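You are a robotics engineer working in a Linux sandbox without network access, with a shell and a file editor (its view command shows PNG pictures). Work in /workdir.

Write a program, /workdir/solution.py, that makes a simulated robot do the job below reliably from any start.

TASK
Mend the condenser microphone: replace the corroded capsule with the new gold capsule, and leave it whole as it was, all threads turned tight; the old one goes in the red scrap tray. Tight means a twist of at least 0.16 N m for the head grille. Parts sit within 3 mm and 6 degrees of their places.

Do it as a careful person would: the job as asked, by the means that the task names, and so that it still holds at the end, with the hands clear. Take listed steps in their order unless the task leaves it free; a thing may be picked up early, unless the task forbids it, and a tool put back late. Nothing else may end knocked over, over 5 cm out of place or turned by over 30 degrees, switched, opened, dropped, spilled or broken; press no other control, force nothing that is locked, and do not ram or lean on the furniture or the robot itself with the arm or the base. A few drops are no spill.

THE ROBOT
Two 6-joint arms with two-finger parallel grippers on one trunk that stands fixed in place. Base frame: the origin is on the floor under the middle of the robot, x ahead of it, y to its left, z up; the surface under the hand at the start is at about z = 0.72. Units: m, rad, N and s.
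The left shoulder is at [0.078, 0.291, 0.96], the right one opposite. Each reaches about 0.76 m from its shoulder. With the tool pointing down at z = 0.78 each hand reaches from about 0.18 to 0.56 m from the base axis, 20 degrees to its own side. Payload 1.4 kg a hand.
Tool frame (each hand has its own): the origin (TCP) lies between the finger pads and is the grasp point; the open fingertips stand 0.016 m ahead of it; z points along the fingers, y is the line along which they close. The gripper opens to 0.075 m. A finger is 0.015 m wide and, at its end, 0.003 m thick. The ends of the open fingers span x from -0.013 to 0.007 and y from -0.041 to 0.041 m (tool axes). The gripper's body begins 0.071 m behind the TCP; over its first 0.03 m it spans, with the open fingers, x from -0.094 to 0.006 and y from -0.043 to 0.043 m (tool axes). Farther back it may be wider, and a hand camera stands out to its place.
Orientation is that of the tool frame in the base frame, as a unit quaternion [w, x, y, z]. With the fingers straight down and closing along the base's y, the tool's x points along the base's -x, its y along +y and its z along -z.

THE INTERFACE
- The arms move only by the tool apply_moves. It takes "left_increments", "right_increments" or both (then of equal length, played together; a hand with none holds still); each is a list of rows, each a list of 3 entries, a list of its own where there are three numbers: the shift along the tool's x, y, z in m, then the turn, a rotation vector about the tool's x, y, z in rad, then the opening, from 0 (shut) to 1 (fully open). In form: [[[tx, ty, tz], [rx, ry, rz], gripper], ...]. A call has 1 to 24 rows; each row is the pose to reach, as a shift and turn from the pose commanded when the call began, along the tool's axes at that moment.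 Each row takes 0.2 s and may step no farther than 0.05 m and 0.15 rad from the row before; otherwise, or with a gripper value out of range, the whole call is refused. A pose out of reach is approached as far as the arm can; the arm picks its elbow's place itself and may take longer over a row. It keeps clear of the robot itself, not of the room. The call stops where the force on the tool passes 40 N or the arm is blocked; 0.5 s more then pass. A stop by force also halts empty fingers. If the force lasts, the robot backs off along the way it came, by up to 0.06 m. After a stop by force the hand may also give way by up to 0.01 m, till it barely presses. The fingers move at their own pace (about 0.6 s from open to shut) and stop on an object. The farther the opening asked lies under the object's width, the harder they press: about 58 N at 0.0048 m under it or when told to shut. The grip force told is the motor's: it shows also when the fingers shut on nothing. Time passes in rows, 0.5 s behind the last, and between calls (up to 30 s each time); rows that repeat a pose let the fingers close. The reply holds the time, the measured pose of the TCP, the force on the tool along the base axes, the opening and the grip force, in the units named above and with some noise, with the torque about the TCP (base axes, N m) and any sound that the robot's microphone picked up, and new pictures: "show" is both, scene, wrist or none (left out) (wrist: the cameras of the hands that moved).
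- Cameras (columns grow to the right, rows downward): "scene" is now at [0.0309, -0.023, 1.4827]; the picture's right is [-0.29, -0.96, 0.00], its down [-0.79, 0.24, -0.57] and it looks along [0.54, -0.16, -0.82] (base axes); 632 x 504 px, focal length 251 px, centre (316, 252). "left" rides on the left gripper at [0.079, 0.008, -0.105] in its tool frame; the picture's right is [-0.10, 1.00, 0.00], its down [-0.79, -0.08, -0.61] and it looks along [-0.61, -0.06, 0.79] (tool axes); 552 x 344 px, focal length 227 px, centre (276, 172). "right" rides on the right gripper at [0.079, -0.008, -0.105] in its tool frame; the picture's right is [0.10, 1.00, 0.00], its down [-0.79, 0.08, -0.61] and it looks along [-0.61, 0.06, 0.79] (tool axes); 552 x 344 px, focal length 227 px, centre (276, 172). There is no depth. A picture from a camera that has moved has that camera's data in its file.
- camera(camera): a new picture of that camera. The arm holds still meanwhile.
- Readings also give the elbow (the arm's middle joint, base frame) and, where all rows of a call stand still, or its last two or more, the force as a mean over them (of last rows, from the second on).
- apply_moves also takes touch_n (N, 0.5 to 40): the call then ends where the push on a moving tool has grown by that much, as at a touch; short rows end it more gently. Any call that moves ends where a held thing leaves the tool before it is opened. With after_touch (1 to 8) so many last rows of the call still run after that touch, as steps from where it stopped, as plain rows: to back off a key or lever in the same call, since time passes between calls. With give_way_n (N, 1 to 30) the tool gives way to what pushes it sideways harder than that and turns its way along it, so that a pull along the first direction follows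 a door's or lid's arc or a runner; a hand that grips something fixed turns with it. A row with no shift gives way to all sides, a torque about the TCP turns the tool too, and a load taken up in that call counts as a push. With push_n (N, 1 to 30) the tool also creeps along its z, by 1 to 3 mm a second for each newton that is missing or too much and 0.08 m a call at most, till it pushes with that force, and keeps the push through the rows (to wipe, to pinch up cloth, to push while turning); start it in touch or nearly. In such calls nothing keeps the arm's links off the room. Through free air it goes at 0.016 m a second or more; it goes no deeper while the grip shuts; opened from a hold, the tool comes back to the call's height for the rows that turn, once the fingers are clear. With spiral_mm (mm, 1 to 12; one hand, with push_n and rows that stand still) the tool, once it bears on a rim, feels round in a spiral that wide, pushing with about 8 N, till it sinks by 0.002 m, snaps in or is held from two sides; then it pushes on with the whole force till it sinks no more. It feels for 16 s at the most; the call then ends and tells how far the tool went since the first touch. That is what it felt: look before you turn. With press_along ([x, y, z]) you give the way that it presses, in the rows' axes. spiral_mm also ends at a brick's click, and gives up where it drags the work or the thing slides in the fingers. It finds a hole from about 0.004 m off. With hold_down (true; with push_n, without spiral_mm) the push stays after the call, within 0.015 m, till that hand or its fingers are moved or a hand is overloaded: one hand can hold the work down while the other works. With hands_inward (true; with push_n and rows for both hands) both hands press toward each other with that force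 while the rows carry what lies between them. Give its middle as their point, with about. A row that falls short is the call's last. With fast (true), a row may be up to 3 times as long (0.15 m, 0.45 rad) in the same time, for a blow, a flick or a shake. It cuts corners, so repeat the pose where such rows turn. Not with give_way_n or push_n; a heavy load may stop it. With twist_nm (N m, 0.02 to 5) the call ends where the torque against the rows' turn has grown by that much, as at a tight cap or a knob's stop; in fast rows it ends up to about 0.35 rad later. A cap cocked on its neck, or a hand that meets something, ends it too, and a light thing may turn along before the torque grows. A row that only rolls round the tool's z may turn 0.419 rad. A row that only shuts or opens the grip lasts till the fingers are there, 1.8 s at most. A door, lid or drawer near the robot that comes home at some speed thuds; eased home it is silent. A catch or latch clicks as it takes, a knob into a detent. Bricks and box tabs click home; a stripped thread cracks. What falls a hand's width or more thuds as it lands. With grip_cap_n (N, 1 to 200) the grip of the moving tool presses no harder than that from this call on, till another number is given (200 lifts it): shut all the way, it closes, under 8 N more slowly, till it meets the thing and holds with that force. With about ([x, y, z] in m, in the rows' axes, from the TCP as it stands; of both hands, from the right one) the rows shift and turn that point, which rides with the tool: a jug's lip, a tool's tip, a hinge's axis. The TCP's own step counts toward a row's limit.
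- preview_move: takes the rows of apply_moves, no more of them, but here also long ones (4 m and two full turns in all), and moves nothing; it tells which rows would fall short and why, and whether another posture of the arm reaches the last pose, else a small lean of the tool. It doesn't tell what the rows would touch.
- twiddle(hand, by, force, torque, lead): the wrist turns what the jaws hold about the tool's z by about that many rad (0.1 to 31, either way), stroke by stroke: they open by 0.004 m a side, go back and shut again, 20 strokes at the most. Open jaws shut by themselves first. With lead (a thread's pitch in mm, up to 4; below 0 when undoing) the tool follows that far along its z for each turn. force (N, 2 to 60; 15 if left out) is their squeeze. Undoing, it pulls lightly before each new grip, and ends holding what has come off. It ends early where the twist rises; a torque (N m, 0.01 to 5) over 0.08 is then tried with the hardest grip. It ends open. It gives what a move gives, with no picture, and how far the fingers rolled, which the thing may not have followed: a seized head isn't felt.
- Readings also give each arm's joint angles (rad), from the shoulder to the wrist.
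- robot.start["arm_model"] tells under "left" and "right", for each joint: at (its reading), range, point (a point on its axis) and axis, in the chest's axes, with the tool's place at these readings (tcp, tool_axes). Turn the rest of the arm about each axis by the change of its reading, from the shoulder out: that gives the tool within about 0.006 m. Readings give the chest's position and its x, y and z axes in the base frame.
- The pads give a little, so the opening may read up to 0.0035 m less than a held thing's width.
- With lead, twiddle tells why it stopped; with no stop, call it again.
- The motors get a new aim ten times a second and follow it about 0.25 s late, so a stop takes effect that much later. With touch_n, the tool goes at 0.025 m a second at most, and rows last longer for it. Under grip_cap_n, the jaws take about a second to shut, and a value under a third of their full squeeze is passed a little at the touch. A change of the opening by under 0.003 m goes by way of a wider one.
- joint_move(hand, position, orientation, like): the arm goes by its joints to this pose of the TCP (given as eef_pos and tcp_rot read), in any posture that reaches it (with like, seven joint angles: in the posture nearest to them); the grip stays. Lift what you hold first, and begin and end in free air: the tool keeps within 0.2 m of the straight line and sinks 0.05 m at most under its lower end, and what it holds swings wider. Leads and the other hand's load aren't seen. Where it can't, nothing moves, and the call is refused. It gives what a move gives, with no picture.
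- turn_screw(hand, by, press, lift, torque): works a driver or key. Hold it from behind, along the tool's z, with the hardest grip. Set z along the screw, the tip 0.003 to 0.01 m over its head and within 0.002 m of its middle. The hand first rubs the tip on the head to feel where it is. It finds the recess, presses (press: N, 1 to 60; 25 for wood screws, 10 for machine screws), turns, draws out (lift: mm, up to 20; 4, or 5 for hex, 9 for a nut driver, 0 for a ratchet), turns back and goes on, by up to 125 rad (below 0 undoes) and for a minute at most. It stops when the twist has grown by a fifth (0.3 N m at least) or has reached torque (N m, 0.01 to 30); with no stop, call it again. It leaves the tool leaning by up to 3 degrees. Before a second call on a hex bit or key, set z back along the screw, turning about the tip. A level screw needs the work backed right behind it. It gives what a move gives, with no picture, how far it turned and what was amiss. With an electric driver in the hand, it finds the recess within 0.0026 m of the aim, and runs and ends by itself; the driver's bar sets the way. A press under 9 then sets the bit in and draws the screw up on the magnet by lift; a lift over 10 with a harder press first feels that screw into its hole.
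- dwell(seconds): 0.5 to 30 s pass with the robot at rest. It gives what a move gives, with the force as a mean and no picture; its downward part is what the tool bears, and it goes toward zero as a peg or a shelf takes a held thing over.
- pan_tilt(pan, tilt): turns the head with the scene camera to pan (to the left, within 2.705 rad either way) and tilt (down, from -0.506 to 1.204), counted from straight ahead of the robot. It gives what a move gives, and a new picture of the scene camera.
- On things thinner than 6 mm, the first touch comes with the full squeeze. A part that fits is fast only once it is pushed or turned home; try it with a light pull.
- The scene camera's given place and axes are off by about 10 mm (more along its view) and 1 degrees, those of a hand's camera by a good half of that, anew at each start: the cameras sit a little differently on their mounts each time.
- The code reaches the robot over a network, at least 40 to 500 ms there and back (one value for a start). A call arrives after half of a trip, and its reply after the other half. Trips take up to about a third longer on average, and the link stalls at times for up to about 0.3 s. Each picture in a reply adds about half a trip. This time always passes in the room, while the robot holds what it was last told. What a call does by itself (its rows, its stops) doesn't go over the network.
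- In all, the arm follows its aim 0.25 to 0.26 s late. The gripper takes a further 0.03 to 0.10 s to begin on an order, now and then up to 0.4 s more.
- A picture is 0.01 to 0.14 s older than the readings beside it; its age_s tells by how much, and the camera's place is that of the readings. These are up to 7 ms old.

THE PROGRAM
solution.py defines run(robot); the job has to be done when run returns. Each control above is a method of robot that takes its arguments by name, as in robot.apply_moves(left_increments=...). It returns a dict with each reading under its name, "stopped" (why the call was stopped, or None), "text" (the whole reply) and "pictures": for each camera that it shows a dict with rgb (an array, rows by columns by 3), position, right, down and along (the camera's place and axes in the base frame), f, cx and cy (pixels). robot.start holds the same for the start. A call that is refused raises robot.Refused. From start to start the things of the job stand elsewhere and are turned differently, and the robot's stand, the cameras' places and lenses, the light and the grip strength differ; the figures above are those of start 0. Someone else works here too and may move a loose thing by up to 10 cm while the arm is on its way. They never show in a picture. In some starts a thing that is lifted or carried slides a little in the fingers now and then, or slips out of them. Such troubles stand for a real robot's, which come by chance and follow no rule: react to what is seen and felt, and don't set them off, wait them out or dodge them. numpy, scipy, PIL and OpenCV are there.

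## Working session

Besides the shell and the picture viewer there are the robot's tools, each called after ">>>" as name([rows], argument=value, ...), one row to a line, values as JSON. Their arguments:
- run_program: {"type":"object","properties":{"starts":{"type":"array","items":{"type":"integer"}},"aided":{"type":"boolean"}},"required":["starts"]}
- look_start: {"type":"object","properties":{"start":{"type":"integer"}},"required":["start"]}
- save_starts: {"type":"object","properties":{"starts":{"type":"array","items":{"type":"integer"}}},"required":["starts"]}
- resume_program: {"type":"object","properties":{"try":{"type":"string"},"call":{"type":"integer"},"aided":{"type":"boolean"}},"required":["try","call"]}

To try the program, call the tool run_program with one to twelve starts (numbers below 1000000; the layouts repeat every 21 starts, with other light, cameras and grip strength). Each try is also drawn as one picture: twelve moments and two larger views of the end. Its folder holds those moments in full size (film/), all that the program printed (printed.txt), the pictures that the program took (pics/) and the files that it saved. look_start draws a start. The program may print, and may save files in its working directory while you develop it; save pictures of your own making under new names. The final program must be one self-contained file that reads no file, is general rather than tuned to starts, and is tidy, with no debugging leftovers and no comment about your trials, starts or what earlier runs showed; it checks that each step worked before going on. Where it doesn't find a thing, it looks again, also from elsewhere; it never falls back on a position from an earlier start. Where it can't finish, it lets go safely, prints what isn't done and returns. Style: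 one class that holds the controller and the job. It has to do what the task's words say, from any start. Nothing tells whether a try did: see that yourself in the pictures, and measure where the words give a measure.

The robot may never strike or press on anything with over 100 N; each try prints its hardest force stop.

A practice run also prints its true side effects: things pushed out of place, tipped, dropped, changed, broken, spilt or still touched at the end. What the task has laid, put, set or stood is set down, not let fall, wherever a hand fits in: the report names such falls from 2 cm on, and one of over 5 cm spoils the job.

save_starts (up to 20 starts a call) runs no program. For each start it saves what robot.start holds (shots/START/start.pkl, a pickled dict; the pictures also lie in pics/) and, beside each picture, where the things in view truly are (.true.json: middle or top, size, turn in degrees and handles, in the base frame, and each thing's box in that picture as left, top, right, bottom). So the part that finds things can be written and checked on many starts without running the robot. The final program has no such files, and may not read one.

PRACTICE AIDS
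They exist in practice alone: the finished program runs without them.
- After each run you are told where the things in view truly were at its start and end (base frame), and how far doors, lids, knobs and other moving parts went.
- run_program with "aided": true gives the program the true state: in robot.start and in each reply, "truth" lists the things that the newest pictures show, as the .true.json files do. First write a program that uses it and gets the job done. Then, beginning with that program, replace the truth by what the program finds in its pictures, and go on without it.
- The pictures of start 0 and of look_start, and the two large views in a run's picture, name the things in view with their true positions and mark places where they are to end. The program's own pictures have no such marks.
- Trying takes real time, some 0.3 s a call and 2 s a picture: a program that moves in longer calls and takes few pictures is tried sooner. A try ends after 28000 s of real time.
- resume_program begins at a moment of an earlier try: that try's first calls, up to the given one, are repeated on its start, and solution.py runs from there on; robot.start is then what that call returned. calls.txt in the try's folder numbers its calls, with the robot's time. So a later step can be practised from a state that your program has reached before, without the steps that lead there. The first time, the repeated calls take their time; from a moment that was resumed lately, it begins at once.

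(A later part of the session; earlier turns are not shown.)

```bash
cd /workdir; cat sol/00_head.py sol/10*.py
```

```text
"""Mend the condenser microphone: swap its corroded capsule for the gold one."""
from types import SimpleNamespace as Record

import cv2
import numpy as np
from scipy import ndimage
from scipy.optimize import least_squares
from scipy.spatial import cKDTree
from scipy.spatial.transform import Rotation

UP = np.array([0.0, 0.0, 1.0])
TABLE = 0.72
FULL_OPEN = 0.075
JOINTS = [0, 1, 3, 4, 5, 6]
# How far friction lets each joint rest from its command (rad).
FRICTION = np.array([0.008, 0.025, 0.024, 0.027, 0.019, 0.017])
# How far the command must lead the readings to bear the arm's own weight, until that has been measured.
DROOP = np.array([0, -0.005, -0.006, 0, 0, 0])
STIFFNESS = np.array([75.0, 75.0, 75.0, 10.0, 10.0, 10.0])
SHOULDER, ROLL = np.eye(6)[1], np.eye(6)[5]
# Signs with which the joints' dithers largely cancel at the tool.
DITHER = np.array([1, 1, -1, 1, 1, 1])
FINGERTIP = np.array([0.003, 0.0395, 0.016])
# Tool poses (x, y, z, yaw, lean) of the left hand for its calibration; mirrored for the right.
SURVEY = [(0.27, 0.22, 0.97, -0.2, 0.15), (0.30, 0.05, 0.99, -0.3, 0.5), (0.36, 0.03, 0.97, 0.6, 0.3),
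          (0.46, 0.08, 0.99, 0.1, 0.65), (0.47, 0.16, 0.97, -0.6, 0.4), (0.36, 0.20, 1.05, -0.9, 0.7),
          (0.35, 0.14, 0.98, 0.1, 0.75), (0.32, 0.28, 1.05, 0.5, 0.7), (0.43, 0.30, 0.97, 0.4, 0.3),
          (0.48, 0.36, 0.99, -0.3, 0.7), (0.42, 0.42, 0.97, -0.9, 0.35), (0.30, 0.42, 0.98, -0.7, 0.6),
          (0.25, 0.45, 0.98, 0.0, 0.2)]
LOOKOUTS = [[SURVEY[0], SURVEY[2], SURVEY[10]], [(0.3, 0.1, 0.96, 1.0, 0.1), (0.3, 0.4, 0.96, -1.3, 0.0), SURVEY[1]],
            [SURVEY[4], SURVEY[8], SURVEY[12]]]
# The wrist rolls about a line this far beside the TCP, so the grille is turned there.
ROLL_AXIS = np.array([-0.044, 0.0, -0.009])

# Outline of one finger, y counted from its pad, and of the gripper's body (tool axes).
FINGER = np.array([(0.005, 0, 0.016), (0.005, 0.003, 0.016), (-0.003, 0, 0.016), (0.006, 0.017, -0.045),
                   (0.006, 0.028, -0.066), (-0.02, 0, -0.003), (-0.094, 0, -0.07)])
PALM = np.array([(x, y, z) for x in (-0.094, 0.008) for y in (-0.046, 0.046) for z in (-0.11, -0.063)])

# Brightness, yellowness and glitter of the surfaces, the table's being (1, 0, 0); a mirror's edges are not used.
TONES = dict(table=(1.0, 0, 0), black=(0.33, 0, 0), green=(0.36, 0, 0), mesh=(0.4, 0, 0), steel=(0.85, 0, 0),
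             band=(0.7, 0, 0), dome=(0.9, 0, 1), white=(1.05, 0, 0), gold=(0.75, 0.7, 0), brass=(0.4, 0.35, 0),
             hole=(0.45, 0.1, 0), mirror=(np.nan, 0, 0))
# Things are made of frustums: surface (or side/ends), radius at each end, and the ends (a number is a height on the axis).
BODY = [("black", 0.0458, 0.0458, 0.0023, 0.0138), ("black", 0.0302, 0.0302, 0.0138, 0.0407),
        ("steel/mirror", 0.026, 0.026, 0.0407, 0.098), ("black", 0.0262, 0.0262, 0.0824, 0.086),
        ("gold", 0.0227, 0.0227, 0.098, 0.1037), ("gold", 0.0227, 0.0222, 0.1037, 0.1049),
        ("white", 0.0113, 0.0113, 0.1049, 0.113), ("hole", 0.0064, 0.0064, 0.113, 0.1131)]
# Corners of the knob on the microphone's side, with x toward its front.
KNOB = np.array([(x, y, z) for x in (-0.008, 0.008) for y in (0.046, 0.058) for z in (0.027, 0.043)])
GRILLE = [("band", 0.0265, 0.0265, -0.0333, -0.0196), ("mesh", 0.0265, 0.0263, -0.0196, 0.0215),
          ("band", 0.0263, 0.0258, 0.0215, 0.0307), ("dome", 0.0258, 0.0258, 0.0307, 0.0308)]
STEM = [("gold", 0.0055, 0.0055, -0.0315, -0.0241), ("black", 0.0097, 0.0097, -0.0241, -0.021),
        ("black", 0.0097, 0.005, -0.021, -0.015)]
DISC = (0.01665, 0.01665, (0, -0.0041, 0), (0, 0.0041, 0))
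# Heights over the table of the middles of the screwed-down grille and of the seated capsule's disc.
GRILLE_SEAT, CAPSULE_SEAT = 0.1313, 0.1378
WHOLE = BODY[:4] + [(name, first, last, low + GRILLE_SEAT, high + GRILLE_SEAT) for name, first, last, low, high in GRILLE]
# Ways to rest on the table: height of the thing's origin, its tilt, and how many headings look different.
CAPSULE_RESTS = [(0.0317, (0, 0, 0), 8), (0.0068, (1.70, 0, 0), 16), (0.01685, (0, 1.21, 0), 16)]
GRILLE_RESTS = [(0.0333, (0, 0, 0), 1), (0.0265, (np.pi / 2, 0, 0), 16), (0.0333, (np.pi, 0, 0), 1)]
# The height of the grille's foot where it meets the boss, and where it sits on the start of the thread.
BOSS_TOP, THREAD_START = 0.105, 0.1033
SOCKET_TOP, THREAD_TURN = 0.113, 6 * np.pi
# Twists (N m): one that counts as tight, with a margin over what is asked, and one that only the thread's end bears.
TIGHT, DEAD_STOP = 0.25, 0.55
# The microphone's weight (N), and the farthest from the shoulder that the wrist stands upright over it with ease.
MIC_WEIGHT, EASY_REACH = 11.5, 0.493
TRAY = np.array([0.13, 0.11, 0.025])

# The share of a thing's edges that a picture must show for the thing to count as seen.
FAIR_FIT = 0.47
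CELL = 0.004
GRID = np.stack(np.meshgrid(np.arange(0.16, 0.8, CELL), np.arange(-0.56, 0.68, CELL), [0.0], indexing="ij"), -1)[:, :, 0]


def unit(v):
    v = np.asarray(v, float)
    return v / np.maximum(np.linalg.norm(v, axis=-1, keepdims=True), 1e-12)


def wrap(angle, period=2 * np.pi):
    return (angle + period / 2) % period - period / 2


def ramp(value, zero, one):
    return np.clip((value - zero) / (one - zero), 0, 1)


def lattice(*axes):
    return np.stack(np.meshgrid(*axes, indexing="ij"), -1).reshape(-1, len(axes))


def cross(a, b):
    return np.stack([a[..., 1] * b[..., 2] - a[..., 2] * b[..., 1],
                     a[..., 2] * b[..., 0] - a[..., 0] * b[..., 2],
                     a[..., 0] * b[..., 1] - a[..., 1] * b[..., 0]], -1)


def turn(rotvec):
    return cv2.Rodrigues(np.array(rotvec, float))[0]


def rotvec_of(matrix):
    return Rotation.from_matrix(matrix).as_rotvec()


def heading(angle):
    return np.array([np.cos(angle), np.sin(angle), 0.0])


def bearing(v):
    return np.arctan2(v[1], v[0])


def wires(corners, count=5):
    """Points along all lines between the corners."""
    return np.vstack([np.linspace(a, b, count) for i, a in enumerate(corners) for b in corners[:i]])


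def tool_axes(yaw, lean=0.0, roll=0.0):
    """Fingers down, leaning by lean toward the heading yaw; the camera trails on the other side."""
    return turn([0, 0, yaw]) @ turn([0, -lean, 0]) @ np.diag([-1.0, 1.0, -1.0]) @ turn([0, 0, roll])


FINGER_WIRES, PALM_WIRES = wires(FINGER), wires(PALM, 4)


class MicrophoneMender:
    """Controller for the two soft arms, and the repair job done with them."""

    class Trouble(Exception):
        """The job cannot go on."""

    class Setback(Trouble):
        """A step went wrong; what is known has been updated, and it may be tried again."""

    def __init__(self, robot):
        self.robot = robot
        self.state = robot.start
        self.arms = {side: self.make_arm(side) for side in ("left", "right")}
        self.left = self.arms["left"]
        self.mic = self.make_thing("microphone", BODY, "dark", [(0.0, (0, 0, 0), 1)], heart=0.012)
        self.grille = self.make_thing("grille", GRILLE, "dark", GRILLE_RESTS, heart=-0.024, on="thread", width=0.05, squeeze=30,
                                      opening=0.075, seat=THREAD_START + 0.0333, play=(0.0005, 0.01, 0.015, 0.01))
        self.old, self.gold = (
            self.make_thing(name, STEM + [(colour,) + DISC], stain, CAPSULE_RESTS, on=on, width=0.0325, squeeze=200,
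                            opening=0.054, seat=CAPSULE_SEAT, play=(0.004, 0.06, 0.1, 0.012))
            for name, colour, stain, on in (("corroded capsule", "green", "dark", "mic"),
                                            ("gold capsule", "brass/gold", "gold", "lost")))
        self.things = [self.mic, self.grille, self.old, self.gold]
        self.tray = Record(p=None, R=None)
        self.level = TABLE
        self.table = self.bare = np.ones(GRID.shape[:2], bool)
        self.clutter = np.zeros((0, 3))
        self.facing = None
        self.wound, self.jammed, self.draws = THREAD_TURN, False, 0
        self.heard = ""
        self.doubt = 0
        self.random = np.random.default_rng(0)

    # ------------------------------------------------------------------ kinematics

    def make_arm(self, side):
        """An arm's geometry and state, with the corrections that calibration will fill in."""
        start = self.robot.start
        model = start["arm_model"][side]
        chest, axes = np.array(start["chest position"]), np.array(start["chest axes"]).T
        arm = Record(
            side=side,
            at=np.array(model["at"])[JOINTS],
            limits=np.array(model["range"])[JOINTS],
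            points=np.array(model["point"])[JOINTS] @ axes.T + chest,
            axes=unit(np.array(model["axis"])[JOINTS] @ axes.T),
            tcp=axes @ model["tcp"] + chest,
            tcp_axes=Rotation.from_matrix(axes @ np.array(model["tool_axes"]).T).as_matrix(),
            offsets=np.zeros(6),
            shift=np.zeros(3),
            droop=DROOP,
            calibrated=False,
            jolted=False,
            load=None,
            grip=min(1.0, start[side + "_width"] / FULL_OPEN))
        picture = start["pictures"][side]
        p, R = self.read_pose(arm, start)
        arm.camera_at = R.T @ (picture["position"] - p)
        arm.camera_axes = Rotation.from_matrix(R.T @ self.picture_axes(picture)).as_matrix()
        arm.command = self.joints(arm, start)
        return arm

    @staticmethod
    def picture_axes(picture):
        return np.array([picture["right"], picture["down"], picture["along"]]).T

    @staticmethod
    def read_pose(arm, reply):
        w, x, y, z = reply[arm.side + "_tcp_rot"]
        return np.array(reply[arm.side + "_eef_pos"]), Rotation.from_quat([x, y, z, w]).as_matrix()

    @staticmethod
    def chain(arm, q):
        """Tool pose, Jacobian and joint places for the given joint angles."""
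        R, t = np.eye(3), np.zeros(3)
        places, axes = np.empty((6, 3)), np.empty((6, 3))
        for i in range(6):
            places[i], axes[i] = R @ arm.points[i] + t, R @ arm.axes[i]
            R = R @ turn(arm.axes[i] * (q[i] - arm.at[i]))
            t = places[i] - R @ arm.points[i]
        p = R @ arm.tcp + t
        return p, R @ arm.tcp_axes, np.vstack([cross(axes, p - places).T, axes.T]), places

    def joints(self, arm, reply=None):
        """Joint readings, sharpened with the finer reading of the tool pose."""
        reply = reply or self.state
        q = np.array(reply[arm.side + "_joint angles"])[JOINTS]
        p, R, J, _ = self.chain(arm, q)
        p_read, R_read = self.read_pose(arm, reply)
        weight = np.repeat([5.0, 0.75], 3)
        Jw = J * weight[:, None]
        gap = weight * np.r_[p_read - p, rotvec_of(R_read @ R.T)]
        return q + np.linalg.solve(Jw.T @ Jw + np.eye(6), Jw.T @ gap)

    def pose(self, arm, q=None):
        """Where the tool truly is at these joint readings (by default the present ones)."""
        p, R = self.chain(arm, (self.joints(arm) if q is None else q) + arm.offsets)[:2]
        return p + arm.shift, R

    def solve(self, arm, p, R, seed=None, margin=0.04):
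        """Joint readings that truly put the tool at this pose, or None."""
        if seed is None:
            swing = bearing(p - arm.points[0]) - bearing(arm.tcp - arm.points[0])
            seed = [arm.at[0] + swing * arm.axes[0, 2], 1.0, 1.5, 0.4, 1.57, 0.0]
        q = np.array(seed, float)
        weight = np.repeat([1.0, 0.2], 3)
        for _ in range(40):
            p_now, R_now, J, _ = self.chain(arm, q + arm.offsets)
            gap = weight * np.r_[p - arm.shift - p_now, cv2.Rodrigues(R @ R_now.T)[0].ravel()]
            if np.abs(gap).max() < 2e-5:
                return q
            Jw = J * weight[:, None]
            step = np.linalg.solve(Jw.T @ Jw + 1e-5 * np.eye(6), Jw.T @ gap)
            moved = np.clip(q + step * min(1.0, 0.5 / np.abs(step).max()),
                            arm.limits[:, 0] + margin, arm.limits[:, 1] - margin)
            if np.abs(moved - q).max() < 1e-5:
                break
            q = moved
        return None
```

```bash
cd /workdir; cat sol/60_plan.py
```

```text
    # ------------------------------------------------------------------ planning

    def hand_points(self, arm, q, opening):
        """Spheres (middles and radii) that cover the hand, its camera and the forearm."""
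        p, R, _, places = self.chain(arm, q + arm.offsets)
        finger = FINGER_WIRES + [0, opening / 2, 0]
        hand = np.vstack([finger, finger * [1, -1, 1], PALM_WIRES, np.linspace((0.02, 0, -0.12), arm.camera_at, 3)])
        links = np.vstack([places[3:], np.linspace(places[2], places[3], 5)])
        radii = np.r_[np.zeros(2 * len(finger)), np.full(len(PALM_WIRES), 0.006), 0.02, 0.02, 0.028, np.full(8, 0.045)]
        return np.vstack([p + hand @ R.T, links]) + arm.shift, radii

    def obstacles(self, arm, ignored=None):
        """A search tree of points on all that this arm must keep clear of."""
        clouds = [self.clutter] + [thing.p + thing.shape.skin @ thing.R.T for thing in self.things
                                   if thing.p is not None and thing.on != "hand" and thing is not ignored]
        if self.facing is not None:
            clouds.append(self.mic.p + KNOB @ turn(UP * self.facing).T)
        if self.tray.p is not None:
            corners = np.array([(1, 1, 2), (1, -1, 2), (-1, -1, 2), (-1, 1, 2), (1, 1, 2)]) * TRAY / 2
            clouds += [self.tray.p + np.linspace(a, b, 20) @ self.tray.R.T for a, b in zip(corners, corners[1:])]
        clouds += [self.hand_points(other, self.park_joints(other), FULL_OPEN)[0]
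                   for other in self.arms.values() if other is not arm]
        return cKDTree(np.vstack(clouds))

    def clearance(self, arm, q, opening, obstacles, loaded=False):
        """The least gaps of the hand (and its load) to the obstacles and to the table."""
        points, radii = self.hand_points(arm, q, opening)
        if loaded:
            load = self.held(arm, *self.pose(arm, q))
            points = np.vstack([points, load.p + load.shape.skin @ load.R.T])
            radii = np.r_[radii, np.zeros(len(load.shape.skin))]
        stand = np.max([points[:, 0] - 0.18, np.abs(points[:, 1]) - 0.45, points[:, 2] - 0.875], axis=0)
        gaps = np.minimum(obstacles.query(points, distance_upper_bound=0.08)[0], stand) - radii
        return min(gaps.min(), 0.035), (points[:, 2] - radii).min() - self.level

    def go(self, arm, goal, opening=None):
        """Travel to these joint readings by a route that keeps well clear of everything; tight ends are glided."""
        obstacles, loaded = self.obstacles(arm), arm.load is not None
        width = arm.load.width if loaded else opening or FULL_OPEN

        def room(q):
            return min(self.clearance(arm, q, width, obstacles, loaded))

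        def way_to_room(q):
            ways = []
            for upward in (False, True):
                path = self.way_out(arm, q, 0.12, upward=upward)
                rooms = np.minimum([room(spot) for spot in path], 0.022)
                ways.append((rooms[:rooms.argmax() + 1].min() + rooms.max(), path[:rooms.argmax() + 1]))
            return max(ways, key=lambda way: way[0])[1]

        leave, arrive = way_to_room(self.joints(arm)), way_to_room(goal)[::-1]
        start, end, hub = leave[-1], arrive[0], self.survey_joints(arm, *SURVEY[0])
        routes = [[end]] + [[start - SHOULDER * a, end - SHOULDER * b, end] for a, b in
                            ((0, 0.12), (0.12, 0), (0.12, 0.12), (0.25, 0.25), (0.4, 0.4))]
        routes += [[start - SHOULDER * a, hub, end - SHOULDER * a, end] for a in (0, 0.15, 0.3)]
        enough, best = min(0.028, room(start) - 0.002, room(end) - 0.002), (-1.0, None)
        for route in routes:
            gap = min(room(q) for a, b in zip([start] + route, route)
                      for q in np.linspace(a, b, 2 + int(np.abs(b - a).max() / 0.04)))
            best = max(best, (gap, route), key=lambda pair: pair[0])
            if gap > enough:
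                break
        if best[0] < 0.012:
            raise self.Setback(f"there is no free way for the {arm.side} arm")
        if len(leave) > 1:
            self.glide(arm, leave[1:])
        grip = None if loaded or opening is None else opening / FULL_OPEN
        self.travel(arm, np.array(best[1]) + arm.droop, 0.028 if loaded else 0.035, grip=grip)
        if len(arrive) > 1:
            self.glide(arm, arrive)

    def park_joints(self, arm):
        return self.survey_joints(arm, *SURVEY[-1])

    def carrier(self):
        return next((arm for arm in self.arms.values() if arm.load), None)

    def take_over(self, arm):
        """Make this the working arm: the other one parks, and this one is calibrated if need be."""
        for other in self.arms.values():
            if other is not arm and np.abs(other.command - self.park_joints(other)).max() > 0.1:
                self.go(other, self.park_joints(other))
        if not arm.calibrated:
            fit = self.sight_mic(self.calibrate(arm), near=self.mic.p)
            arm.shift = np.clip(self.mic.p - fit.p, -0.06, 0.06) if fit else arm.shift

    @staticmethod
    def tool_pose(p, R, hold):
        """The tool's pose that puts a thing, held like this, at p and R."""
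        return p - R @ hold.R.T @ hold.p, R @ hold.R.T

    def awkwardness(self, arm, p, R):
        """A quick measure of how far a tool pose is from the arm's easy postures."""
        out = unit((p - arm.points[0]) * [1, 1, 0])
        side = cross(UP, out)
        lean, swing = np.arctan2(R[:, 2] @ out, -R[2, 2]), np.arcsin(np.clip(R[:, 2] @ side, -1, 1))
        roll = np.arctan2(R[:, 0] @ side, R[:, 1] @ side)
        wrist = np.linalg.norm(p + R @ [-0.044, 0, -0.166] - arm.points[0] - 0.04 * UP)
        camera = (p + R @ arm.camera_at)[2] - self.level
        if abs(roll) > 2.15 or not -1.1 < lean < 1.7 or wrist > 0.62 or camera < 0.03:
            return np.inf
        return 0.2 * roll ** 2 + swing ** 2 + 0.6 * (lean - 0.35) ** 2

    def stance(self, arm, p, R, opening, obstacles):
        """The joint readings for a tool pose and the risk of working there; None if it cannot be taken."""
        q = self.solve(arm, p, R, margin=0.08)
        if q is None:
            return None
        gap, height = self.clearance(arm, q, opening, obstacles)
        if gap < 0.004 or height < 0.001:
            return None
        margin = np.minimum(q - arm.limits[:, 0], arm.limits[:, 1] - q).min()
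        risk = (2 * ramp(gap, 0.02, 0.004) + 0.5 * ramp(height, 0.008, 0.001)
                + ramp(margin, 0.25, 0.08) + 2.5 * ramp(q[2], 0.8, 0.3))
        return Record(q=q, cost=risk + self.awkwardness(arm, p, R))

    def holds(self, thing, pose):
        """The ways to hold a thing: its pose in the tool's axes, its width there, the opening to come in with and a cost.

        An upright capsule is held by its rim; one that stands on its rim, by its faces or else by the rim over its stem."""
        if thing is self.grille:
            ways = [(spin, 0.0, lean, (-0.008, 0, depth), 0.05, FULL_OPEN, 30 * (depth + 0.008))
                    for spin, lean, depth in lattice(np.arange(16) * np.pi / 8, np.arange(-2.9, 2.8, 0.2), [-0.008, 0.004])]
            ways += [(spin, 0.0, 0.0, ROLL_AXIS, 0.05, FULL_OPEN, 0.3) for spin in np.arange(16) * np.pi / 8]
        elif abs(pose.R[2, 1]) > 0.9:
            return self.flat_holds(pose)
        elif pose.R[2, 0] < -0.7:
            ways = [(spin, -thing.rests[2][1][1], lean, (0, 0, 0.006), 0.009, opening, 2.6 - 40 * opening)
                    for spin, lean, opening in lattice([0, np.pi], np.arange(-0.6, 1.0, 0.15), [0.04, 0.025])]
            ways += [(spin, -0.85, lean, (0, 0, 0.012), 0.0325, 0.046, 4.0)
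                     for spin, lean in lattice([np.pi / 2, -np.pi / 2], np.arange(-0.6, 1.0, 0.15))]
        else:
            ways = [(spin, tip, lean, (-0.002, 0, depth), 0.0325, 0.054, 1.2 * abs(tip) + 150 * (depth - 0.004))
                    for spin, tip, lean, depth in lattice([np.pi / 2, -np.pi / 2], np.arange(-0.6, 0.7, 0.2),
                                                          np.arange(-0.4, 1.9, 0.15), [0.004, 0.011])]
        return [Record(p=np.array(spot), R=(turn([0, tip, 0]) @ tool_axes(spin, lean)).T, width=width, opening=opening,
                       cost=cost + 0.5 * abs(lean - 0.35) + 1.5 * ramp(lean, 0.6, 1.4))
                for spin, tip, lean, spot, width, opening, cost in ways]

    @staticmethod
    def flat_holds(pose):
        """The ways to hold a lying capsule with the fingertips just over the table: across its rim, or from end to end."""
        grips = [(tip, 0.0, 0.0325, 2.0 + 1.2 * abs(tip)) for tip in np.linspace(-0.66, 0.66, 7)]
        holds = []
        for tip, middle, width, cost in grips + [(np.pi / 2, -0.0074, 0.0475, 3.5)]:
            for side, lean, room in lattice([-1, 1], np.arange(-0.7, 0.85, 0.15), [0.02, 0.012]):
                R = tool_axes(bearing(pose.R[:, 0]) + tip + side * np.pi / 2, lean)
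                p = pose.p + pose.R[:, 2] * middle - R @ [0, 0, 0.012]
                p[2] = pose.p[2] - CAPSULE_RESTS[1][0] + 0.0016 - (FINGER @ R[2]).min()
                holds.append(Record(p=(pose.p - p) @ R, R=R.T @ pose.R, width=width, opening=width + room,
                                    cost=cost + 150 * (0.02 - room)))
        return holds

    def best_goal(self, arm, thing, hold, width, goals, obstacles, limit=np.inf):
        """The cheapest of the poses offered by goals() at which the thing can be let go from this hold."""
        options, best = [], None
        for cost, p, R in goals(arm, thing, hold):
            tool = self.tool_pose(p, R, hold)
            options.append((cost + self.awkwardness(arm, *tool), cost, tool, p, R))
        for estimate, cost, tool, p, R in sorted(options, key=lambda option: option[0]):
            if estimate >= limit:
                break
            stance = self.stance(arm, *tool, width + 0.016, obstacles)
            if stance and stance.cost + cost < limit:
                limit = stance.cost + cost
                best = Record(q=stance.q, p=p, R=R, cost=limit)
        return best

    def plan(self, arm, thing, goals, pose=None):
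        """The best hold by which the arm can take the thing (from this pose, if given) to a goal, or None."""
        pose, obstacles = pose or thing, self.obstacles(arm, thing)
        sunk = self.level - (pose.p + thing.shape.skin @ pose.R.T)[:, 2].min()
        p, options = pose.p + UP * max(sunk, 0.0), []
        for hold in self.holds(thing, pose):
            hold.cost += self.doubt * self.random.random()
            options.append((hold.cost + self.awkwardness(arm, *self.tool_pose(p, pose.R, hold)), hold))
        best, limit = None, 16.0
        for estimate, hold in sorted(options, key=lambda option: option[0]):
            if estimate >= limit:
                break
            stance = self.stance(arm, *self.tool_pose(p, pose.R, hold), hold.opening, obstacles)
            goal = stance and self.best_goal(arm, thing, hold, hold.width, goals, obstacles, limit - stance.cost - hold.cost)
            if goal and all(self.clearance(arm, q, hold.opening, obstacles)[0] > 0.003
                            for q in self.way_out(arm, stance.q, 0.06, spacing=0.03)):
                limit = goal.cost + stance.cost + hold.cost
                best = Record(arm=arm, hold=hold, cost=limit)
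        return best

    @staticmethod
    def range_to(arm, p):
        return np.linalg.norm((p - arm.points[0])[..., :2], axis=-1)

    def free_spots(self, thing, arms, count):
        """Bare places of the table, each with a cost, that these arms reach and that leave room round the other things."""
        spots = GRID[::5, ::5][ndimage.binary_erosion(self.table, iterations=15)[::5, ::5]] + UP * self.level
        points = self.obstacles(self.left, thing).data
        room = cKDTree(points[points[:, 2] < self.level + 0.1, :2]).query(spots[:, :2])[0]
        middle = 0.4, np.mean([arm.points[0, 1] for arm in arms]) / 2
        cost = 4 * np.linalg.norm(spots[:, :2] - middle, axis=1) + 2 * ramp(room, 0.11, 0.05) + 2 * ramp(spots[:, 0], 0.37, 0.27)
        cost += 4 * ramp(np.max([self.range_to(arm, spots) for arm in arms], axis=0), 0.42, 0.55)
        if self.gold.on == "table" and thing is not self.gold:
            cost += 2 * ramp(np.linalg.norm((spots - self.gold.p)[:, :2], axis=1), 0.22, 0.08)
        cost[room < 0.05], chosen = np.inf, []
        while len(chosen) < count and np.isfinite(cost.min()):
            chosen.append((cost.min(), spots[cost.argmin()]))
            cost[np.linalg.norm(spots - chosen[-1][1], axis=1) < 0.06] = np.inf
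        return chosen

    def rest_poses(self, thing, arms, count):
        return [(cost + 2 * kind, spot + UP * height, turn(UP * yaw) @ turn(tilt))
                for cost, spot in self.free_spots(thing, arms, count)
                for kind, (height, tilt, _) in enumerate(thing.rests[:3 if thing is self.grille else 2]) for yaw in np.arange(16) * np.pi / 8]

    def plan_halfway(self, thing, goals):
        """A first move onto a bare place of the table: one from which the way on to a goal is open, or else any."""
        def by_range(p):
            return sorted(self.arms.values(), key=lambda arm: self.range_to(arm, p))

        second, best = by_range(self.tray.p)[0] if thing is self.old else self.left, None
        anywhere = list(filter(None, [self.plan(arm, thing, self.aside) for arm in by_range(thing.p)]))
        if not anywhere:
            thing.on = "lost"
            raise self.Setback(f"there is no way to take hold of the {thing.name}")
        for first in (plan.arm for plan in anywhere):
            for pose in sorted(self.rest_poses(thing, [first, second], 3)[::2], key=lambda pose: pose[0]):
                def there(*_, pose=pose):
                    return [pose]
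                if best and best.cost < pose[0] + 2:
                    break
                plan = self.plan(first, thing, there)
                onward = plan and self.plan(second, thing, goals, Record(p=pose[1], R=pose[2]))
                if onward and (not best or plan.cost + onward.cost < best.cost):
                    best = Record(plan=plan, goals=there, cost=plan.cost + onward.cost)
            if best:
                return best.plan, best.goals
        return anywhere[0], self.aside

    def aside(self, arm, thing, hold):
        """Poses on bare places of the table, or just over them for a thing that has slid up between the fingers.

        A capsule may also be stood on its rim, with its stem toward the arm or to either side."""
        poses = self.rest_poses(thing, [arm], 8)
        if thing is not self.grille:
            height, tilt, _ = thing.rests[2]
            poses += [(cost + 5, spot + UP * height, turn(UP * (bearing(spot - arm.points[0]) + yaw)) @ turn(tilt))
                      for cost, spot in self.free_spots(thing, [arm], 2) for yaw in (0, 1, -1)]
        return [(cost + 800 * rise, p + UP * rise, R) for cost, p, R in poses
                for rise in ((0, 0.005, 0.01) if thing.on == "hand" else (0,))]

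    def in_tray(self, arm, thing, hold):
        """Poses that lay a capsule down in the tray, the more tipped over the better."""
        out, poses = unit((self.tray.p - arm.points[0]) * [1, 1, 0]), []
        for nearer, swing, lean in lattice([0.0, 0.012, 0.024], [0.0, -0.7, 0.7], [-0.2, 0.0, 0.25, 0.5, 0.7]):
            R = tool_axes(bearing(out) + swing, lean) @ hold.R
            spot = self.tray.p - nearer * out + UP * (0.004 - (thing.shape.skin @ R[2]).min())
            poses.append((2500 * nearer ** 2 + 0.4 * ramp(R[2, 2], 0.6, 0.9) + 3 * ramp(R[2, 2], 0.9, 0.97), spot, R))
        return poses

    def in_socket(self, _, thing, hold):
        """The capsule seated with either face to the front; failing that at any turn, to be taken anew from there."""
        if abs(hold.R[1, 0]) < 0.7:
            return []
        hidden = 3 * ramp(hold.R[0, 2], 0.0, 0.3)
        return [(hidden + 4 * (step % 8 > 0), self.mic.p + self.mic.R[:, 2] * thing.seat,
                 self.mic.R @ turn(UP * (self.facing + (step + 4) * np.pi / 8)))
                for step in range(0, 16, 8 if thing.on == "mic" else 1)]

    def on_boss(self, arm, thing, hold):
        """The grille on the start of its thread, if it is held so that the wrist's roll turns it."""
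        if arm is not self.left or np.any(np.abs(hold.p - ROLL_AXIS) > (0.004, 0.004, 0.007)) or hold.R[2, 2] > -0.9985:
            return []
        return [(0.0, self.mic.p + self.mic.R[:, 2] * thing.seat, self.mic.R @ turn(UP * yaw))
                for yaw in np.arange(32) * np.pi / 16]
```

```bash
cd /workdir; cat sol/70_job.py
```

```text
    # ------------------------------------------------------------------ picking and placing

    def come_down(self, arm, q, rise, pivot=np.zeros(3)):
        """Glide in to these readings from about rise before them."""
        self.glide(arm, self.way_out(arm, q, rise, pivot)[::-1])

    def lift(self, arm, rise, upward=False):
        self.glide(arm, self.way_out(arm, self.joints(arm), rise, upward=upward)[1:])

    def reach_for(self, arm, thing, hold):
        q = self.solve(arm, *self.tool_pose(thing.p, thing.R, hold))
        if q is None:
            raise self.Setback(f"the {thing.name} is out of reach")
        return q

    def grasp(self, arm, thing):
        self.set_grip(arm, 0, thing.squeeze)
        if abs(self.state[arm.side + "_width"] - thing.width) > 0.0045:
            raise self.Setback(f"the fingers did not close on the {thing.name}")

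    def take(self, arm, thing):
        """Note that the thing is now in the hand."""
        p, R = self.pose(arm)
        arm.hold = arm.grasped = Record(p=(thing.p - p) @ R, R=R.T @ thing.R, support=1.0)
        arm.load, arm.felt, thing.on = thing, np.zeros(3), "hand"

    def let_go(self, arm, on, width):
        self.relax(arm)
        thing, pose = arm.load, self.held(arm, *self.pose(arm))
        thing.p, thing.R, thing.on, arm.load = pose.p, pose.R, on, None
        self.set_grip(arm, width)

    def close_on(self, arm, thing, hold, rise):
        """Come in over a thing, correct by sight (not for a disc seen edge-on) and grasp it."""
        self.go(arm, self.way_out(arm, self.reach_for(arm, thing, hold), rise, hold.p)[-1], thing.opening)
        self.confirm(arm, thing)
        self.come_down(arm, self.reach_for(arm, thing, hold), rise, hold.p)
        for _ in range(3 if thing.width > 0.02 else 0):
            view = self.confirm(arm, thing)
            q = self.reach_for(arm, thing, hold)
            if np.linalg.norm(((thing.p - view.tool_p) @ view.tool_R - hold.p) * [0.8, 1, 0.7]) < 0.002:
                break
            self.settle(arm, q, 0.0018, 2)
        self.grasp(arm, thing)

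    def pick(self, arm, thing, hold):
        rise = 0.075 if thing is self.grille else 0.06
        thing.width, thing.opening = hold.width, hold.opening
        self.close_on(arm, thing, hold, rise)
        self.take(arm, thing)
        self.lift(arm, rise)
        self.look(arm)

    def draw_near(self, arm):
        """Lift the microphone by its grille and stand it a little nearer."""
        out = bearing(self.mic.p - arm.points[0])
        points = self.obstacles(arm, self.mic).data
        low = cKDTree(points[points[:, 2] < self.level + 0.026])
        shift = max((-0.03 * heading(out + angle) for angle in (0, 0.4, -0.4, 0.8, -0.8)),
                    key=lambda shift: min(low.query(self.mic.p + shift)[0], 0.07))
        self.close_on(arm, self.grille, Record(p=np.array([-0.008, 0, -0.006]), R=tool_axes(out, 0.45).T), 0.075)
        q, before = self.joints(arm), self.pose(arm)[0]
        J = self.chain(arm, q)[2]
        up, over = (np.linalg.lstsq(J, np.r_[way, 0, 0, 0], rcond=None)[0] for way in (0.012 * UP, shift))
        up += MIC_WEIGHT * J[2] / STIFFNESS
        self.draws += 1
        self.glide(arm, np.vstack([np.linspace(q + a, q + b, 11)[1:] for a, b in ((0, up), (up, up + over), (up + over, over))]))
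        self.relax(arm)
        self.put(self.mic, Record(p=self.mic.p + (self.pose(arm)[0] - before) * [1, 1, 0], R=self.mic.R))
        self.set_grip(arm, FULL_OPEN)
        self.lift(arm, 0.075)
        self.confirm(arm, self.mic)

    def choose_plan(self, thing, goals):
        """The left arm's plan, unless it is poor and the right arm has a clearly better one; None if neither will do.

        The right arm works on the microphone only where that is easy for it."""
        left = self.plan(self.left, thing, goals)
        if left and left.cost < 2.5:
            return left
        right = self.plan(self.arms["right"], thing, goals)
        if not right or (thing.on == "mic" and right.cost + self.doubt > 1.5):
            return left
        return right if not left or right.cost + 1.5 < left.cost else left

    def bring(self, thing, goals, finish):
        """One leg of bringing a thing to one of its goals; finish(arm, goals) puts it there."""
        if thing.on != "hand":
            plan = self.choose_plan(thing, goals)
            if plan is None:
                (plan, goals), finish = self.plan_halfway(thing, goals), self.set_down
            self.take_over(plan.arm)
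            self.pick(plan.arm, thing, plan.hold)
        arm = self.carrier()
        if arm.hold.support < FAIR_FIT or not self.best_goal(arm, thing, arm.hold, thing.width, goals, self.obstacles(arm)):
            goals, finish = self.aside, self.set_down
        finish(arm, goals)

    def goal_for(self, arm, goals):
        goal = self.best_goal(arm, arm.load, arm.hold, arm.load.width, goals, self.obstacles(arm))
        if goal is None:
            raise self.Setback(f"the {arm.load.name} cannot be put down as it is held")
        return goal

    def hover(self, arm, goals, rise):
        self.go(arm, self.way_out(arm, self.goal_for(arm, goals).q, rise)[-1])

    def land(self, arm, goals, on):
        """Lower the load until it rests, let go and rise."""
        goal = self.goal_for(arm, goals)
        self.come_down(arm, self.way_out(arm, goal.q, 0.007)[-1], 0.045)
        self.look(arm)
        load = self.held(arm, *self.pose(arm))
        gap = (load.p + load.shape.skin @ load.R.T)[:, 2].min() - (goal.p + load.shape.skin @ goal.R.T)[:, 2].min()
        self.lower(arm, max(gap, 0) + 0.003)
        self.let_go(arm, on, min(arm.load.opening, arm.load.width + 0.02))
        self.lift(arm, 0.075)

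    def set_down(self, arm, goals):
        thing = arm.load
        self.hover(arm, goals, 0.055)
        self.land(arm, goals, "table")
        thing.R = turn(UP * bearing(thing.R[:, 0])) if thing.R[2, 2] > 0.98 else thing.R
        self.confirm(arm, thing)

    def scrap(self, arm, goals):
        """Lay the corroded capsule in the tray, and see that it lies there."""
        self.hover(arm, goals, 0.07)
        before = self.tray.p
        if not self.search_tray([self.look(arm)]) or np.linalg.norm(self.tray.p - before) > 0.025:
            self.find_tray()
            raise self.Setback("the scrap tray is not where it was")
        self.land(arm, goals, "lost")
        self.set_grip(arm, FULL_OPEN)
        if self.lies_in_tray([self.look(arm)]):
            self.old.on, self.old.p, self.old.home = "tray", None, True

    # ------------------------------------------------------------------ fitting parts to the microphone

    def latched(self):
        """Whether a capsule was last heard to snap in rather than to pop out."""
        return self.heard.rfind("snap") > self.heard.rfind("pop")

    def off_axis(self, arm, q=None):
        """Where the foot of the load is in the microphone's own axes."""
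        p, R = self.pose(arm, q)
        return (p + R @ self.foot(arm) - self.mic.p) @ self.mic.R

    def entry_joints(self, arm, goal, entry):
        """The readings at which the load, turned as at the goal, has its foot on the axis at the height entry."""
        p = self.mic.p + self.mic.R[:, 2] * entry - goal.R[:, 2] * arm.load.shape.skin[:, 2].min()
        q = self.solve(arm, *self.tool_pose(p, goal.R, arm.hold), goal.q)
        return goal.q if q is None else q

    def entry_miss(self, arm, entry):
        """By how much the foot would miss the axis if the shoulder alone lowered it to the height entry."""
        q = self.joints(arm)
        for _ in range(3):
            q[1] += (self.off_axis(arm, q)[2] - entry) / self.lever(arm, q)
        return self.off_axis(arm, q)[:2]

    def trim(self, arm, entry):
        """Take out the last of the miss with the wrist alone."""
        wrist = np.array([0, 0, 0, 1, 1, 0])
        for _ in range(5):
            miss, q = self.entry_miss(arm, entry), self.joints(arm)
            if np.linalg.norm(miss) < 0.0009:
                break
            steps = np.array([(self.off_axis(arm, q + 0.001 * np.eye(6)[k]) - self.off_axis(arm, q)) / 0.001 for k in (1, 3, 4)])
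            change = np.linalg.solve(steps.T, -np.r_[miss, 0.0])
            target = q + np.r_[0, 0, 0, change[1:], 0]
            self.shake_in(arm, np.where(wrist, target + (arm.command - q + arm.droop) / 2, arm.command), wrist)

    def line_up(self, arm, goals, entry):
        """Hold the load a little over the height entry, so that the shoulder will lower it onto the axis."""
        goal = self.goal_for(arm, goals)
        for _ in range(3):
            q = self.entry_joints(arm, goal, entry)
            self.settle(arm, q - SHOULDER * 0.009 / self.lever(arm, q), 0.002, 2)
            self.confirm(arm, self.mic)
            goal = goal if arm.load is self.grille else self.goal_for(arm, goals)
            twist = rotvec_of(self.held(arm, *self.pose(arm)).R.T @ goal.R)
            if (np.linalg.norm(self.entry_miss(arm, entry)) < 0.003 and self.off_axis(arm)[2] > entry + 0.003
                    and np.linalg.norm(twist * [1, 1, arm.load is not self.grille]) < 0.035):
                break
        if arm.hold.support < FAIR_FIT:
            raise self.Setback(f"the {arm.load.name} cannot be made out in the fingers")
        self.trim(arm, entry)

    def approach_mic(self, arm, goals, rise, entry):
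        """Look down on the microphone from above it, then bring the load near the height entry."""
        p, R = self.pose(arm, self.way_out(arm, self.goal_for(arm, goals).q, rise)[-1])
        lean = np.arccos(-R[2, 2])
        if lean > 0.6:
            steep = turn(unit(cross(UP, R[:, 2])) * (lean - 0.4)) @ R
            stance = self.stance(arm, p + 0.01 * UP, steep, arm.load.width, self.obstacles(arm))
            if stance:
                self.go(arm, stance.q)
                self.confirm(arm, self.mic)
        self.hover(arm, goals, rise)
        if lean <= 0.6:
            self.confirm(arm, self.mic)
        q = self.entry_joints(arm, self.goal_for(arm, goals), entry)
        self.come_down(arm, self.way_out(arm, q, 0.011)[-1], rise - 0.018)

    def enter(self, arm, goals, entry):
        """Lower the load's foot along the axis until it is in past the height entry, or rests on the rim."""
        self.line_up(arm, goals, entry)
        self.lower(arm, self.off_axis(arm)[2] - entry + 0.006)

    def push_home(self, arm):
        for force in (4, 6, 9):
            self.press(arm, force)
            if self.latched() or self.off_axis(arm)[2] > SOCKET_TOP - 0.002:
                break
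        return self.latched()

    def distrust_hold(self, arm, reason):
        """Have the load set down and taken anew."""
        arm.hold.support = 0.0
        raise self.Setback(reason)

    def plug_in(self, arm, goals):
        """Press the gold capsule into the socket until it snaps in, and see that it faces the front."""
        self.approach_mic(arm, goals, 0.045, SOCKET_TOP)
        for _ in range(4):
            self.enter(arm, goals, SOCKET_TOP)
            if self.off_axis(arm)[2] > SOCKET_TOP - 0.004:
                self.press(arm, 2)
                self.wiggle(arm)
            if self.push_home(arm):
                break
            self.lift(arm, 0.014)
            self.confirm(arm, self.mic)
        else:
            self.distrust_hold(arm, "the gold capsule does not go into its socket")
        self.let_go(arm, "mic", self.gold.opening)
        self.lift(arm, 0.04)
        self.confirm(arm, self.gold)
        turned = wrap(bearing(self.gold.R[:, 1]) - self.facing, np.pi)
        self.gold.home = abs(turned) < 0.07

    def put_on(self, arm, goals):
        """Set the grille on the boss, and keep hold of it until its thread has caught.

        Where it does not catch, the height at which it met the rim tells how far off it was along the camera's ray."""
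        self.approach_mic(arm, goals, 0.075, BOSS_TOP)
        for attempt in range(3):
            self.enter(arm, goals, BOSS_TOP)
            self.press(arm, 5)
            height, ray = self.off_axis(arm)[2], self.foot(arm) - arm.camera_at
            if attempt or height > THREAD_START - 0.001:
                self.press(arm, 2)
                self.wiggle(arm)
                self.press(arm, 5)
            self.press(arm, 5)
            self.wound, start = 0.0, arm.command[5]
            binds = self.screw(arm, max(start - 1.5, -1.95), twist_nm=TIGHT)["stopped"]
            if not self.comes_free(arm, 6.5 if binds else 4.5):
                return self.let_go(arm, "thread", FULL_OPEN)
            self.roll(arm, start)
            arm.felt = arm.felt + np.clip(0.7 * (height - BOSS_TOP), -0.003, 0.003) * ray / ray[2]
        self.distrust_hold(arm, "the grille does not go onto its thread")

    # ------------------------------------------------------------------ the thread

    def turning_joints(self, arm):
        """The readings, at no roll, that put the wrist's roll axis on the microphone's."""
        R = tool_axes(bearing(self.mic.p - arm.points[0]))
        q = self.solve(arm, self.mic.p + self.mic.R[:, 2] * GRILLE_SEAT - R @ ROLL_AXIS, R)
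        if q is None:
            raise self.Trouble("the microphone stands out of reach")
        return q * (1 - ROLL)

    def off_grille(self, arm):
        """How far the wrist's roll axis is from its place for turning the grille."""
        p, R = self.pose(arm)
        return p + R @ ROLL_AXIS - self.mic.p - self.mic.R[:, 2] * GRILLE_SEAT

    def straddle(self, arm):
        """Bring the open fingers round the grille on the microphone."""
        if np.linalg.norm(self.off_grille(arm)) > 0.015:
            self.take_over(arm)
            self.go(arm, self.way_out(arm, self.turning_joints(arm), 0.075, ROLL_AXIS)[-1], FULL_OPEN)
            self.confirm(arm, self.grille)
            self.come_down(arm, self.turning_joints(arm), 0.075, ROLL_AXIS)
        else:
            self.swing(arm, 0.0)
        self.confirm(arm, self.mic)
        self.settle(arm, self.turning_joints(arm))

    def roll(self, arm, angle, step=0.138, **options):
        """Turn the wrist alone, to this angle."""
        count = 1 + int(abs(angle - arm.command[5]) / step)
        path = np.linspace(arm.command, arm.command * (1 - ROLL) + ROLL * angle, count + 1)[1:]
        return self.play(arm, path, about=ROLL_AXIS.tolist(), **options)

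    def screw(self, arm, angle, *arguments, **options):
        """Roll with the grille in the fingers, keeping count of how far it is on its thread."""
        before = self.joints(arm)[5]
        reply = self.roll(arm, angle, *arguments, **options)
        self.wound += before - self.joints(arm)[5]
        return reply

    def swing(self, arm, angle):
        if arm.grip < 1:
            self.set_grip(arm, FULL_OPEN)
        self.roll(arm, angle, 0.35, fast=True)

    def grip_anew(self, arm, angle):
        self.swing(arm, angle)
        if np.linalg.norm(self.off_grille(arm) / [0.006, 0.006, 0.003]) > 1:
            self.settle(arm, self.turning_joints(arm) + ROLL * angle, 0.0015, 2)
        self.grasp(arm, self.grille)

    def comes_free(self, arm, force):
        """Pull the grille straight up, by the shoulder and the wrist, with about this force; tell whether it follows."""
        self.relax(arm)
        rest, height = arm.command, self.off_grille(arm)[2]
        _, R, J, _ = self.chain(arm, rest)
        way, foot = np.zeros(6), R @ (ROLL_AXIS + [0, 0, 0.033])
        way[[1, 3]] = np.linalg.lstsq((J[:3] + cross(J[3:].T, foot).T)[:, [1, 3]], UP, rcond=None)[0]
        spring = STIFFNESS[1] * way[1] ** 2
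        for pull in np.arange(1, 13) * max(1.2 / spring, 0.0025):
            self.play(arm, [rest + FRICTION * np.sign(way) + way * pull] * 2)
            rise = self.off_grille(arm)[2] - height
            if rise > 0.009:
                return True
            if (pull - rise) * spring > force:
                break
        self.play(arm, [rest] * 2)
        return False

    def unscrew(self):
        """Undo the grille stroke by stroke until it follows a pull, and lift it off over the capsule."""
        arm = self.left
        while self.draws < 4 and self.range_to(arm, self.mic.p) > EASY_REACH + 0.012 * (self.draws > 0):
            self.draw_near(arm)
        self.straddle(arm)
        self.wound, self.jammed = min(self.wound, THREAD_TURN), False
        for stroke in range(12):
            self.grip_anew(arm, -1.9)
            guard = dict(twist_nm=TIGHT) if stroke and self.wound < 5 else {}
            if self.wound < 1.3:
                self.screw(arm, 0.0, **guard)
                start = self.off_grille(arm)
                if self.comes_free(arm, 6.5):
                    break
            self.screw(arm, 1.9, **guard)
        else:
            raise self.Trouble("the grille does not come off")
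        self.grille.p, self.grille.R = self.mic.p + UP * self.grille.seat + self.off_grille(arm) - start, np.eye(3)
        self.take(arm, self.grille)
        self.lift(arm, 0.066 - (self.off_grille(arm) - start)[2])
        self.confirm(arm, self.old if self.old.on == "mic" else self.mic)
        if self.facing is None:
            self.facing = bearing(self.old.R[:, 1])

    def screw_down(self):
        """Turn the grille home: briskly while its thread runs free, slowly near the end."""
        arm, tight = self.left, False
        self.straddle(arm)
        while not tight and self.wound < THREAD_TURN + 3:
            if arm.grip == 1 or arm.command[5] < -1.6:
                self.grip_anew(arm, 1.65)
            free = THREAD_TURN - 0.6 - self.wound
            span, step, limit = (free, 0.138, 0.25) if free > 0.2 else (0.85, 0.036, 0.13)
            stopped = self.screw(arm, max(self.joints(arm)[5] - span, -1.65), step, twist_nm=limit)["stopped"]
            if stopped or self.wound > THREAD_TURN + 0.2:
                tight = self.tighten(arm)
        self.swing(arm, 0.0)
        self.lift(arm, 0.075)
        view = self.look(arm)
        self.jammed = not tight or (self.track(self.mic, view) and self.track_rider(self.grille, view)
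                                    and (self.grille.p - self.mic.p) @ self.mic.R[:, 2] > GRILLE_SEAT + 0.0025)
        if self.jammed:
            raise self.Setback("the grille is not tight on its seat")
        self.grille.home = True

    def tighten(self, arm):
        """Wind the wrist's spring up against the grille in small steps, and tell whether it came tight.

        The hand bears down a little meanwhile, so that the microphone holds still on the table."""
        self.press(arm, 3)
        firm = 0
        for _ in range(13):
            self.screw(arm, self.joints(arm)[5] - 0.097)
            self.play(arm, [arm.command])
            twist = STIFFNESS[5] * (self.joints(arm)[5] - arm.command[5] - FRICTION[5])
            firm += twist > TIGHT and self.wound > THREAD_TURN - 0.3
            if not 0.1 < twist < DEAD_STOP or firm == 8:
                break
        self.relax(arm)
        return twist >= DEAD_STOP or firm == 8

    # ------------------------------------------------------------------ the job

    def survey(self):
        """Calibrate the left hand, and find the things and the free room on the table from its pictures."""
        right = self.arms["right"]
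        self.travel(right, self.park_joints(right))
        for rise in (0.0, 0.04):
            views = self.calibrate(self.left, rise)
            fit = self.sight_mic(views)
            if fit:
                break
        else:
            raise self.Trouble("the microphone cannot be found")
        self.put(self.mic, fit)
        self.level = self.mic.p[2]
        self.grille.p, self.old.p = self.mic.p + UP * GRILLE_SEAT, self.mic.p + UP * CAPSULE_SEAT
        self.note_facing(views)
        guess = self.search(self.gold, views)
        if guess:
            self.put(self.gold, guess)
        self.search_tray(views)
        self.map_table(self.left, views)

    def advance(self):
        """Find what has gone astray, then do what the job needs next."""
        for thing in self.things:
            if thing.on == "lost" and (thing is self.mic or not self.carrier()):
                self.find(thing)
        if self.tray.p is None:
            self.find_tray()
        self.gold.home &= self.latched()
        if self.grille.on == "thread" and self.gold.home and not self.jammed:
            self.screw_down()
        elif self.grille.on == "thread":
            self.unscrew()
        elif self.gold.home:
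            self.bring(self.grille, self.on_boss, self.put_on)
        elif self.grille.on in ("hand", "mic"):
            self.bring(self.grille, self.aside, self.set_down)
        elif not self.old.home:
            self.bring(self.old, self.in_tray, self.scrap)
        else:
            self.bring(self.gold, self.in_socket, self.plug_in)

    def retreat(self):
        """Take a hand that is down among the things up and out of them; after a stop, read its command off anew."""
        for arm in self.arms.values():
            arm.droop = DROOP
            if not arm.load and arm.grip < 0.1:
                self.set_grip(arm, FULL_OPEN)
            for upward in (False, True):
                depth = self.level + 0.2 - self.pose(arm)[0][2]
                if depth > 0.01:
                    self.lift(arm, depth if upward else min(depth, 0.06), upward)
            if arm.jolted:
                self.shake_in(arm, arm.command)
                arm.command, arm.jolted = self.joints(arm) + arm.droop, False

    def stand_clear(self):
        """Put down whatever is still held, and park the arms."""
        self.retreat()
        if self.carrier():
            self.set_down(self.carrier(), self.aside)
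        for arm in self.arms.values():
            if arm.calibrated:
                self.go(arm, self.park_joints(arm), FULL_OPEN)

    def work(self):
        """Do the job step by step, trying again after setbacks."""
        self.survey()
        setbacks = 0
        for _ in range(40):
            try:
                if self.doubt:
                    self.retreat()
                self.advance()
                self.doubt = 0
            except self.Setback as setback:
                self.doubt, setbacks = self.doubt + 0.5, setbacks + 1
                if self.doubt > 3 or setbacks > 12:
                    raise
                print(f"Trying again: {setback}.")
            if self.grille.home:
                return

    def completes(self, step):
        try:
            step()
        except (self.Trouble, self.robot.Refused, ValueError) as trouble:
            print(f"Stopping: {trouble}.")
            return False
        return True

    def mend(self):
        self.completes(self.work)
        if not any(self.completes(self.stand_clear) for _ in range(3)):
            print("Not done: the hands are not clear.")
        for thing, task in ((self.old, "in the scrap tray"), (self.gold, "seated"), (self.grille, "screwed back on tight")):
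            print(f"The {thing.name} is {task}." if thing.home else f"Not done: the {thing.name} is not {task}.")
```

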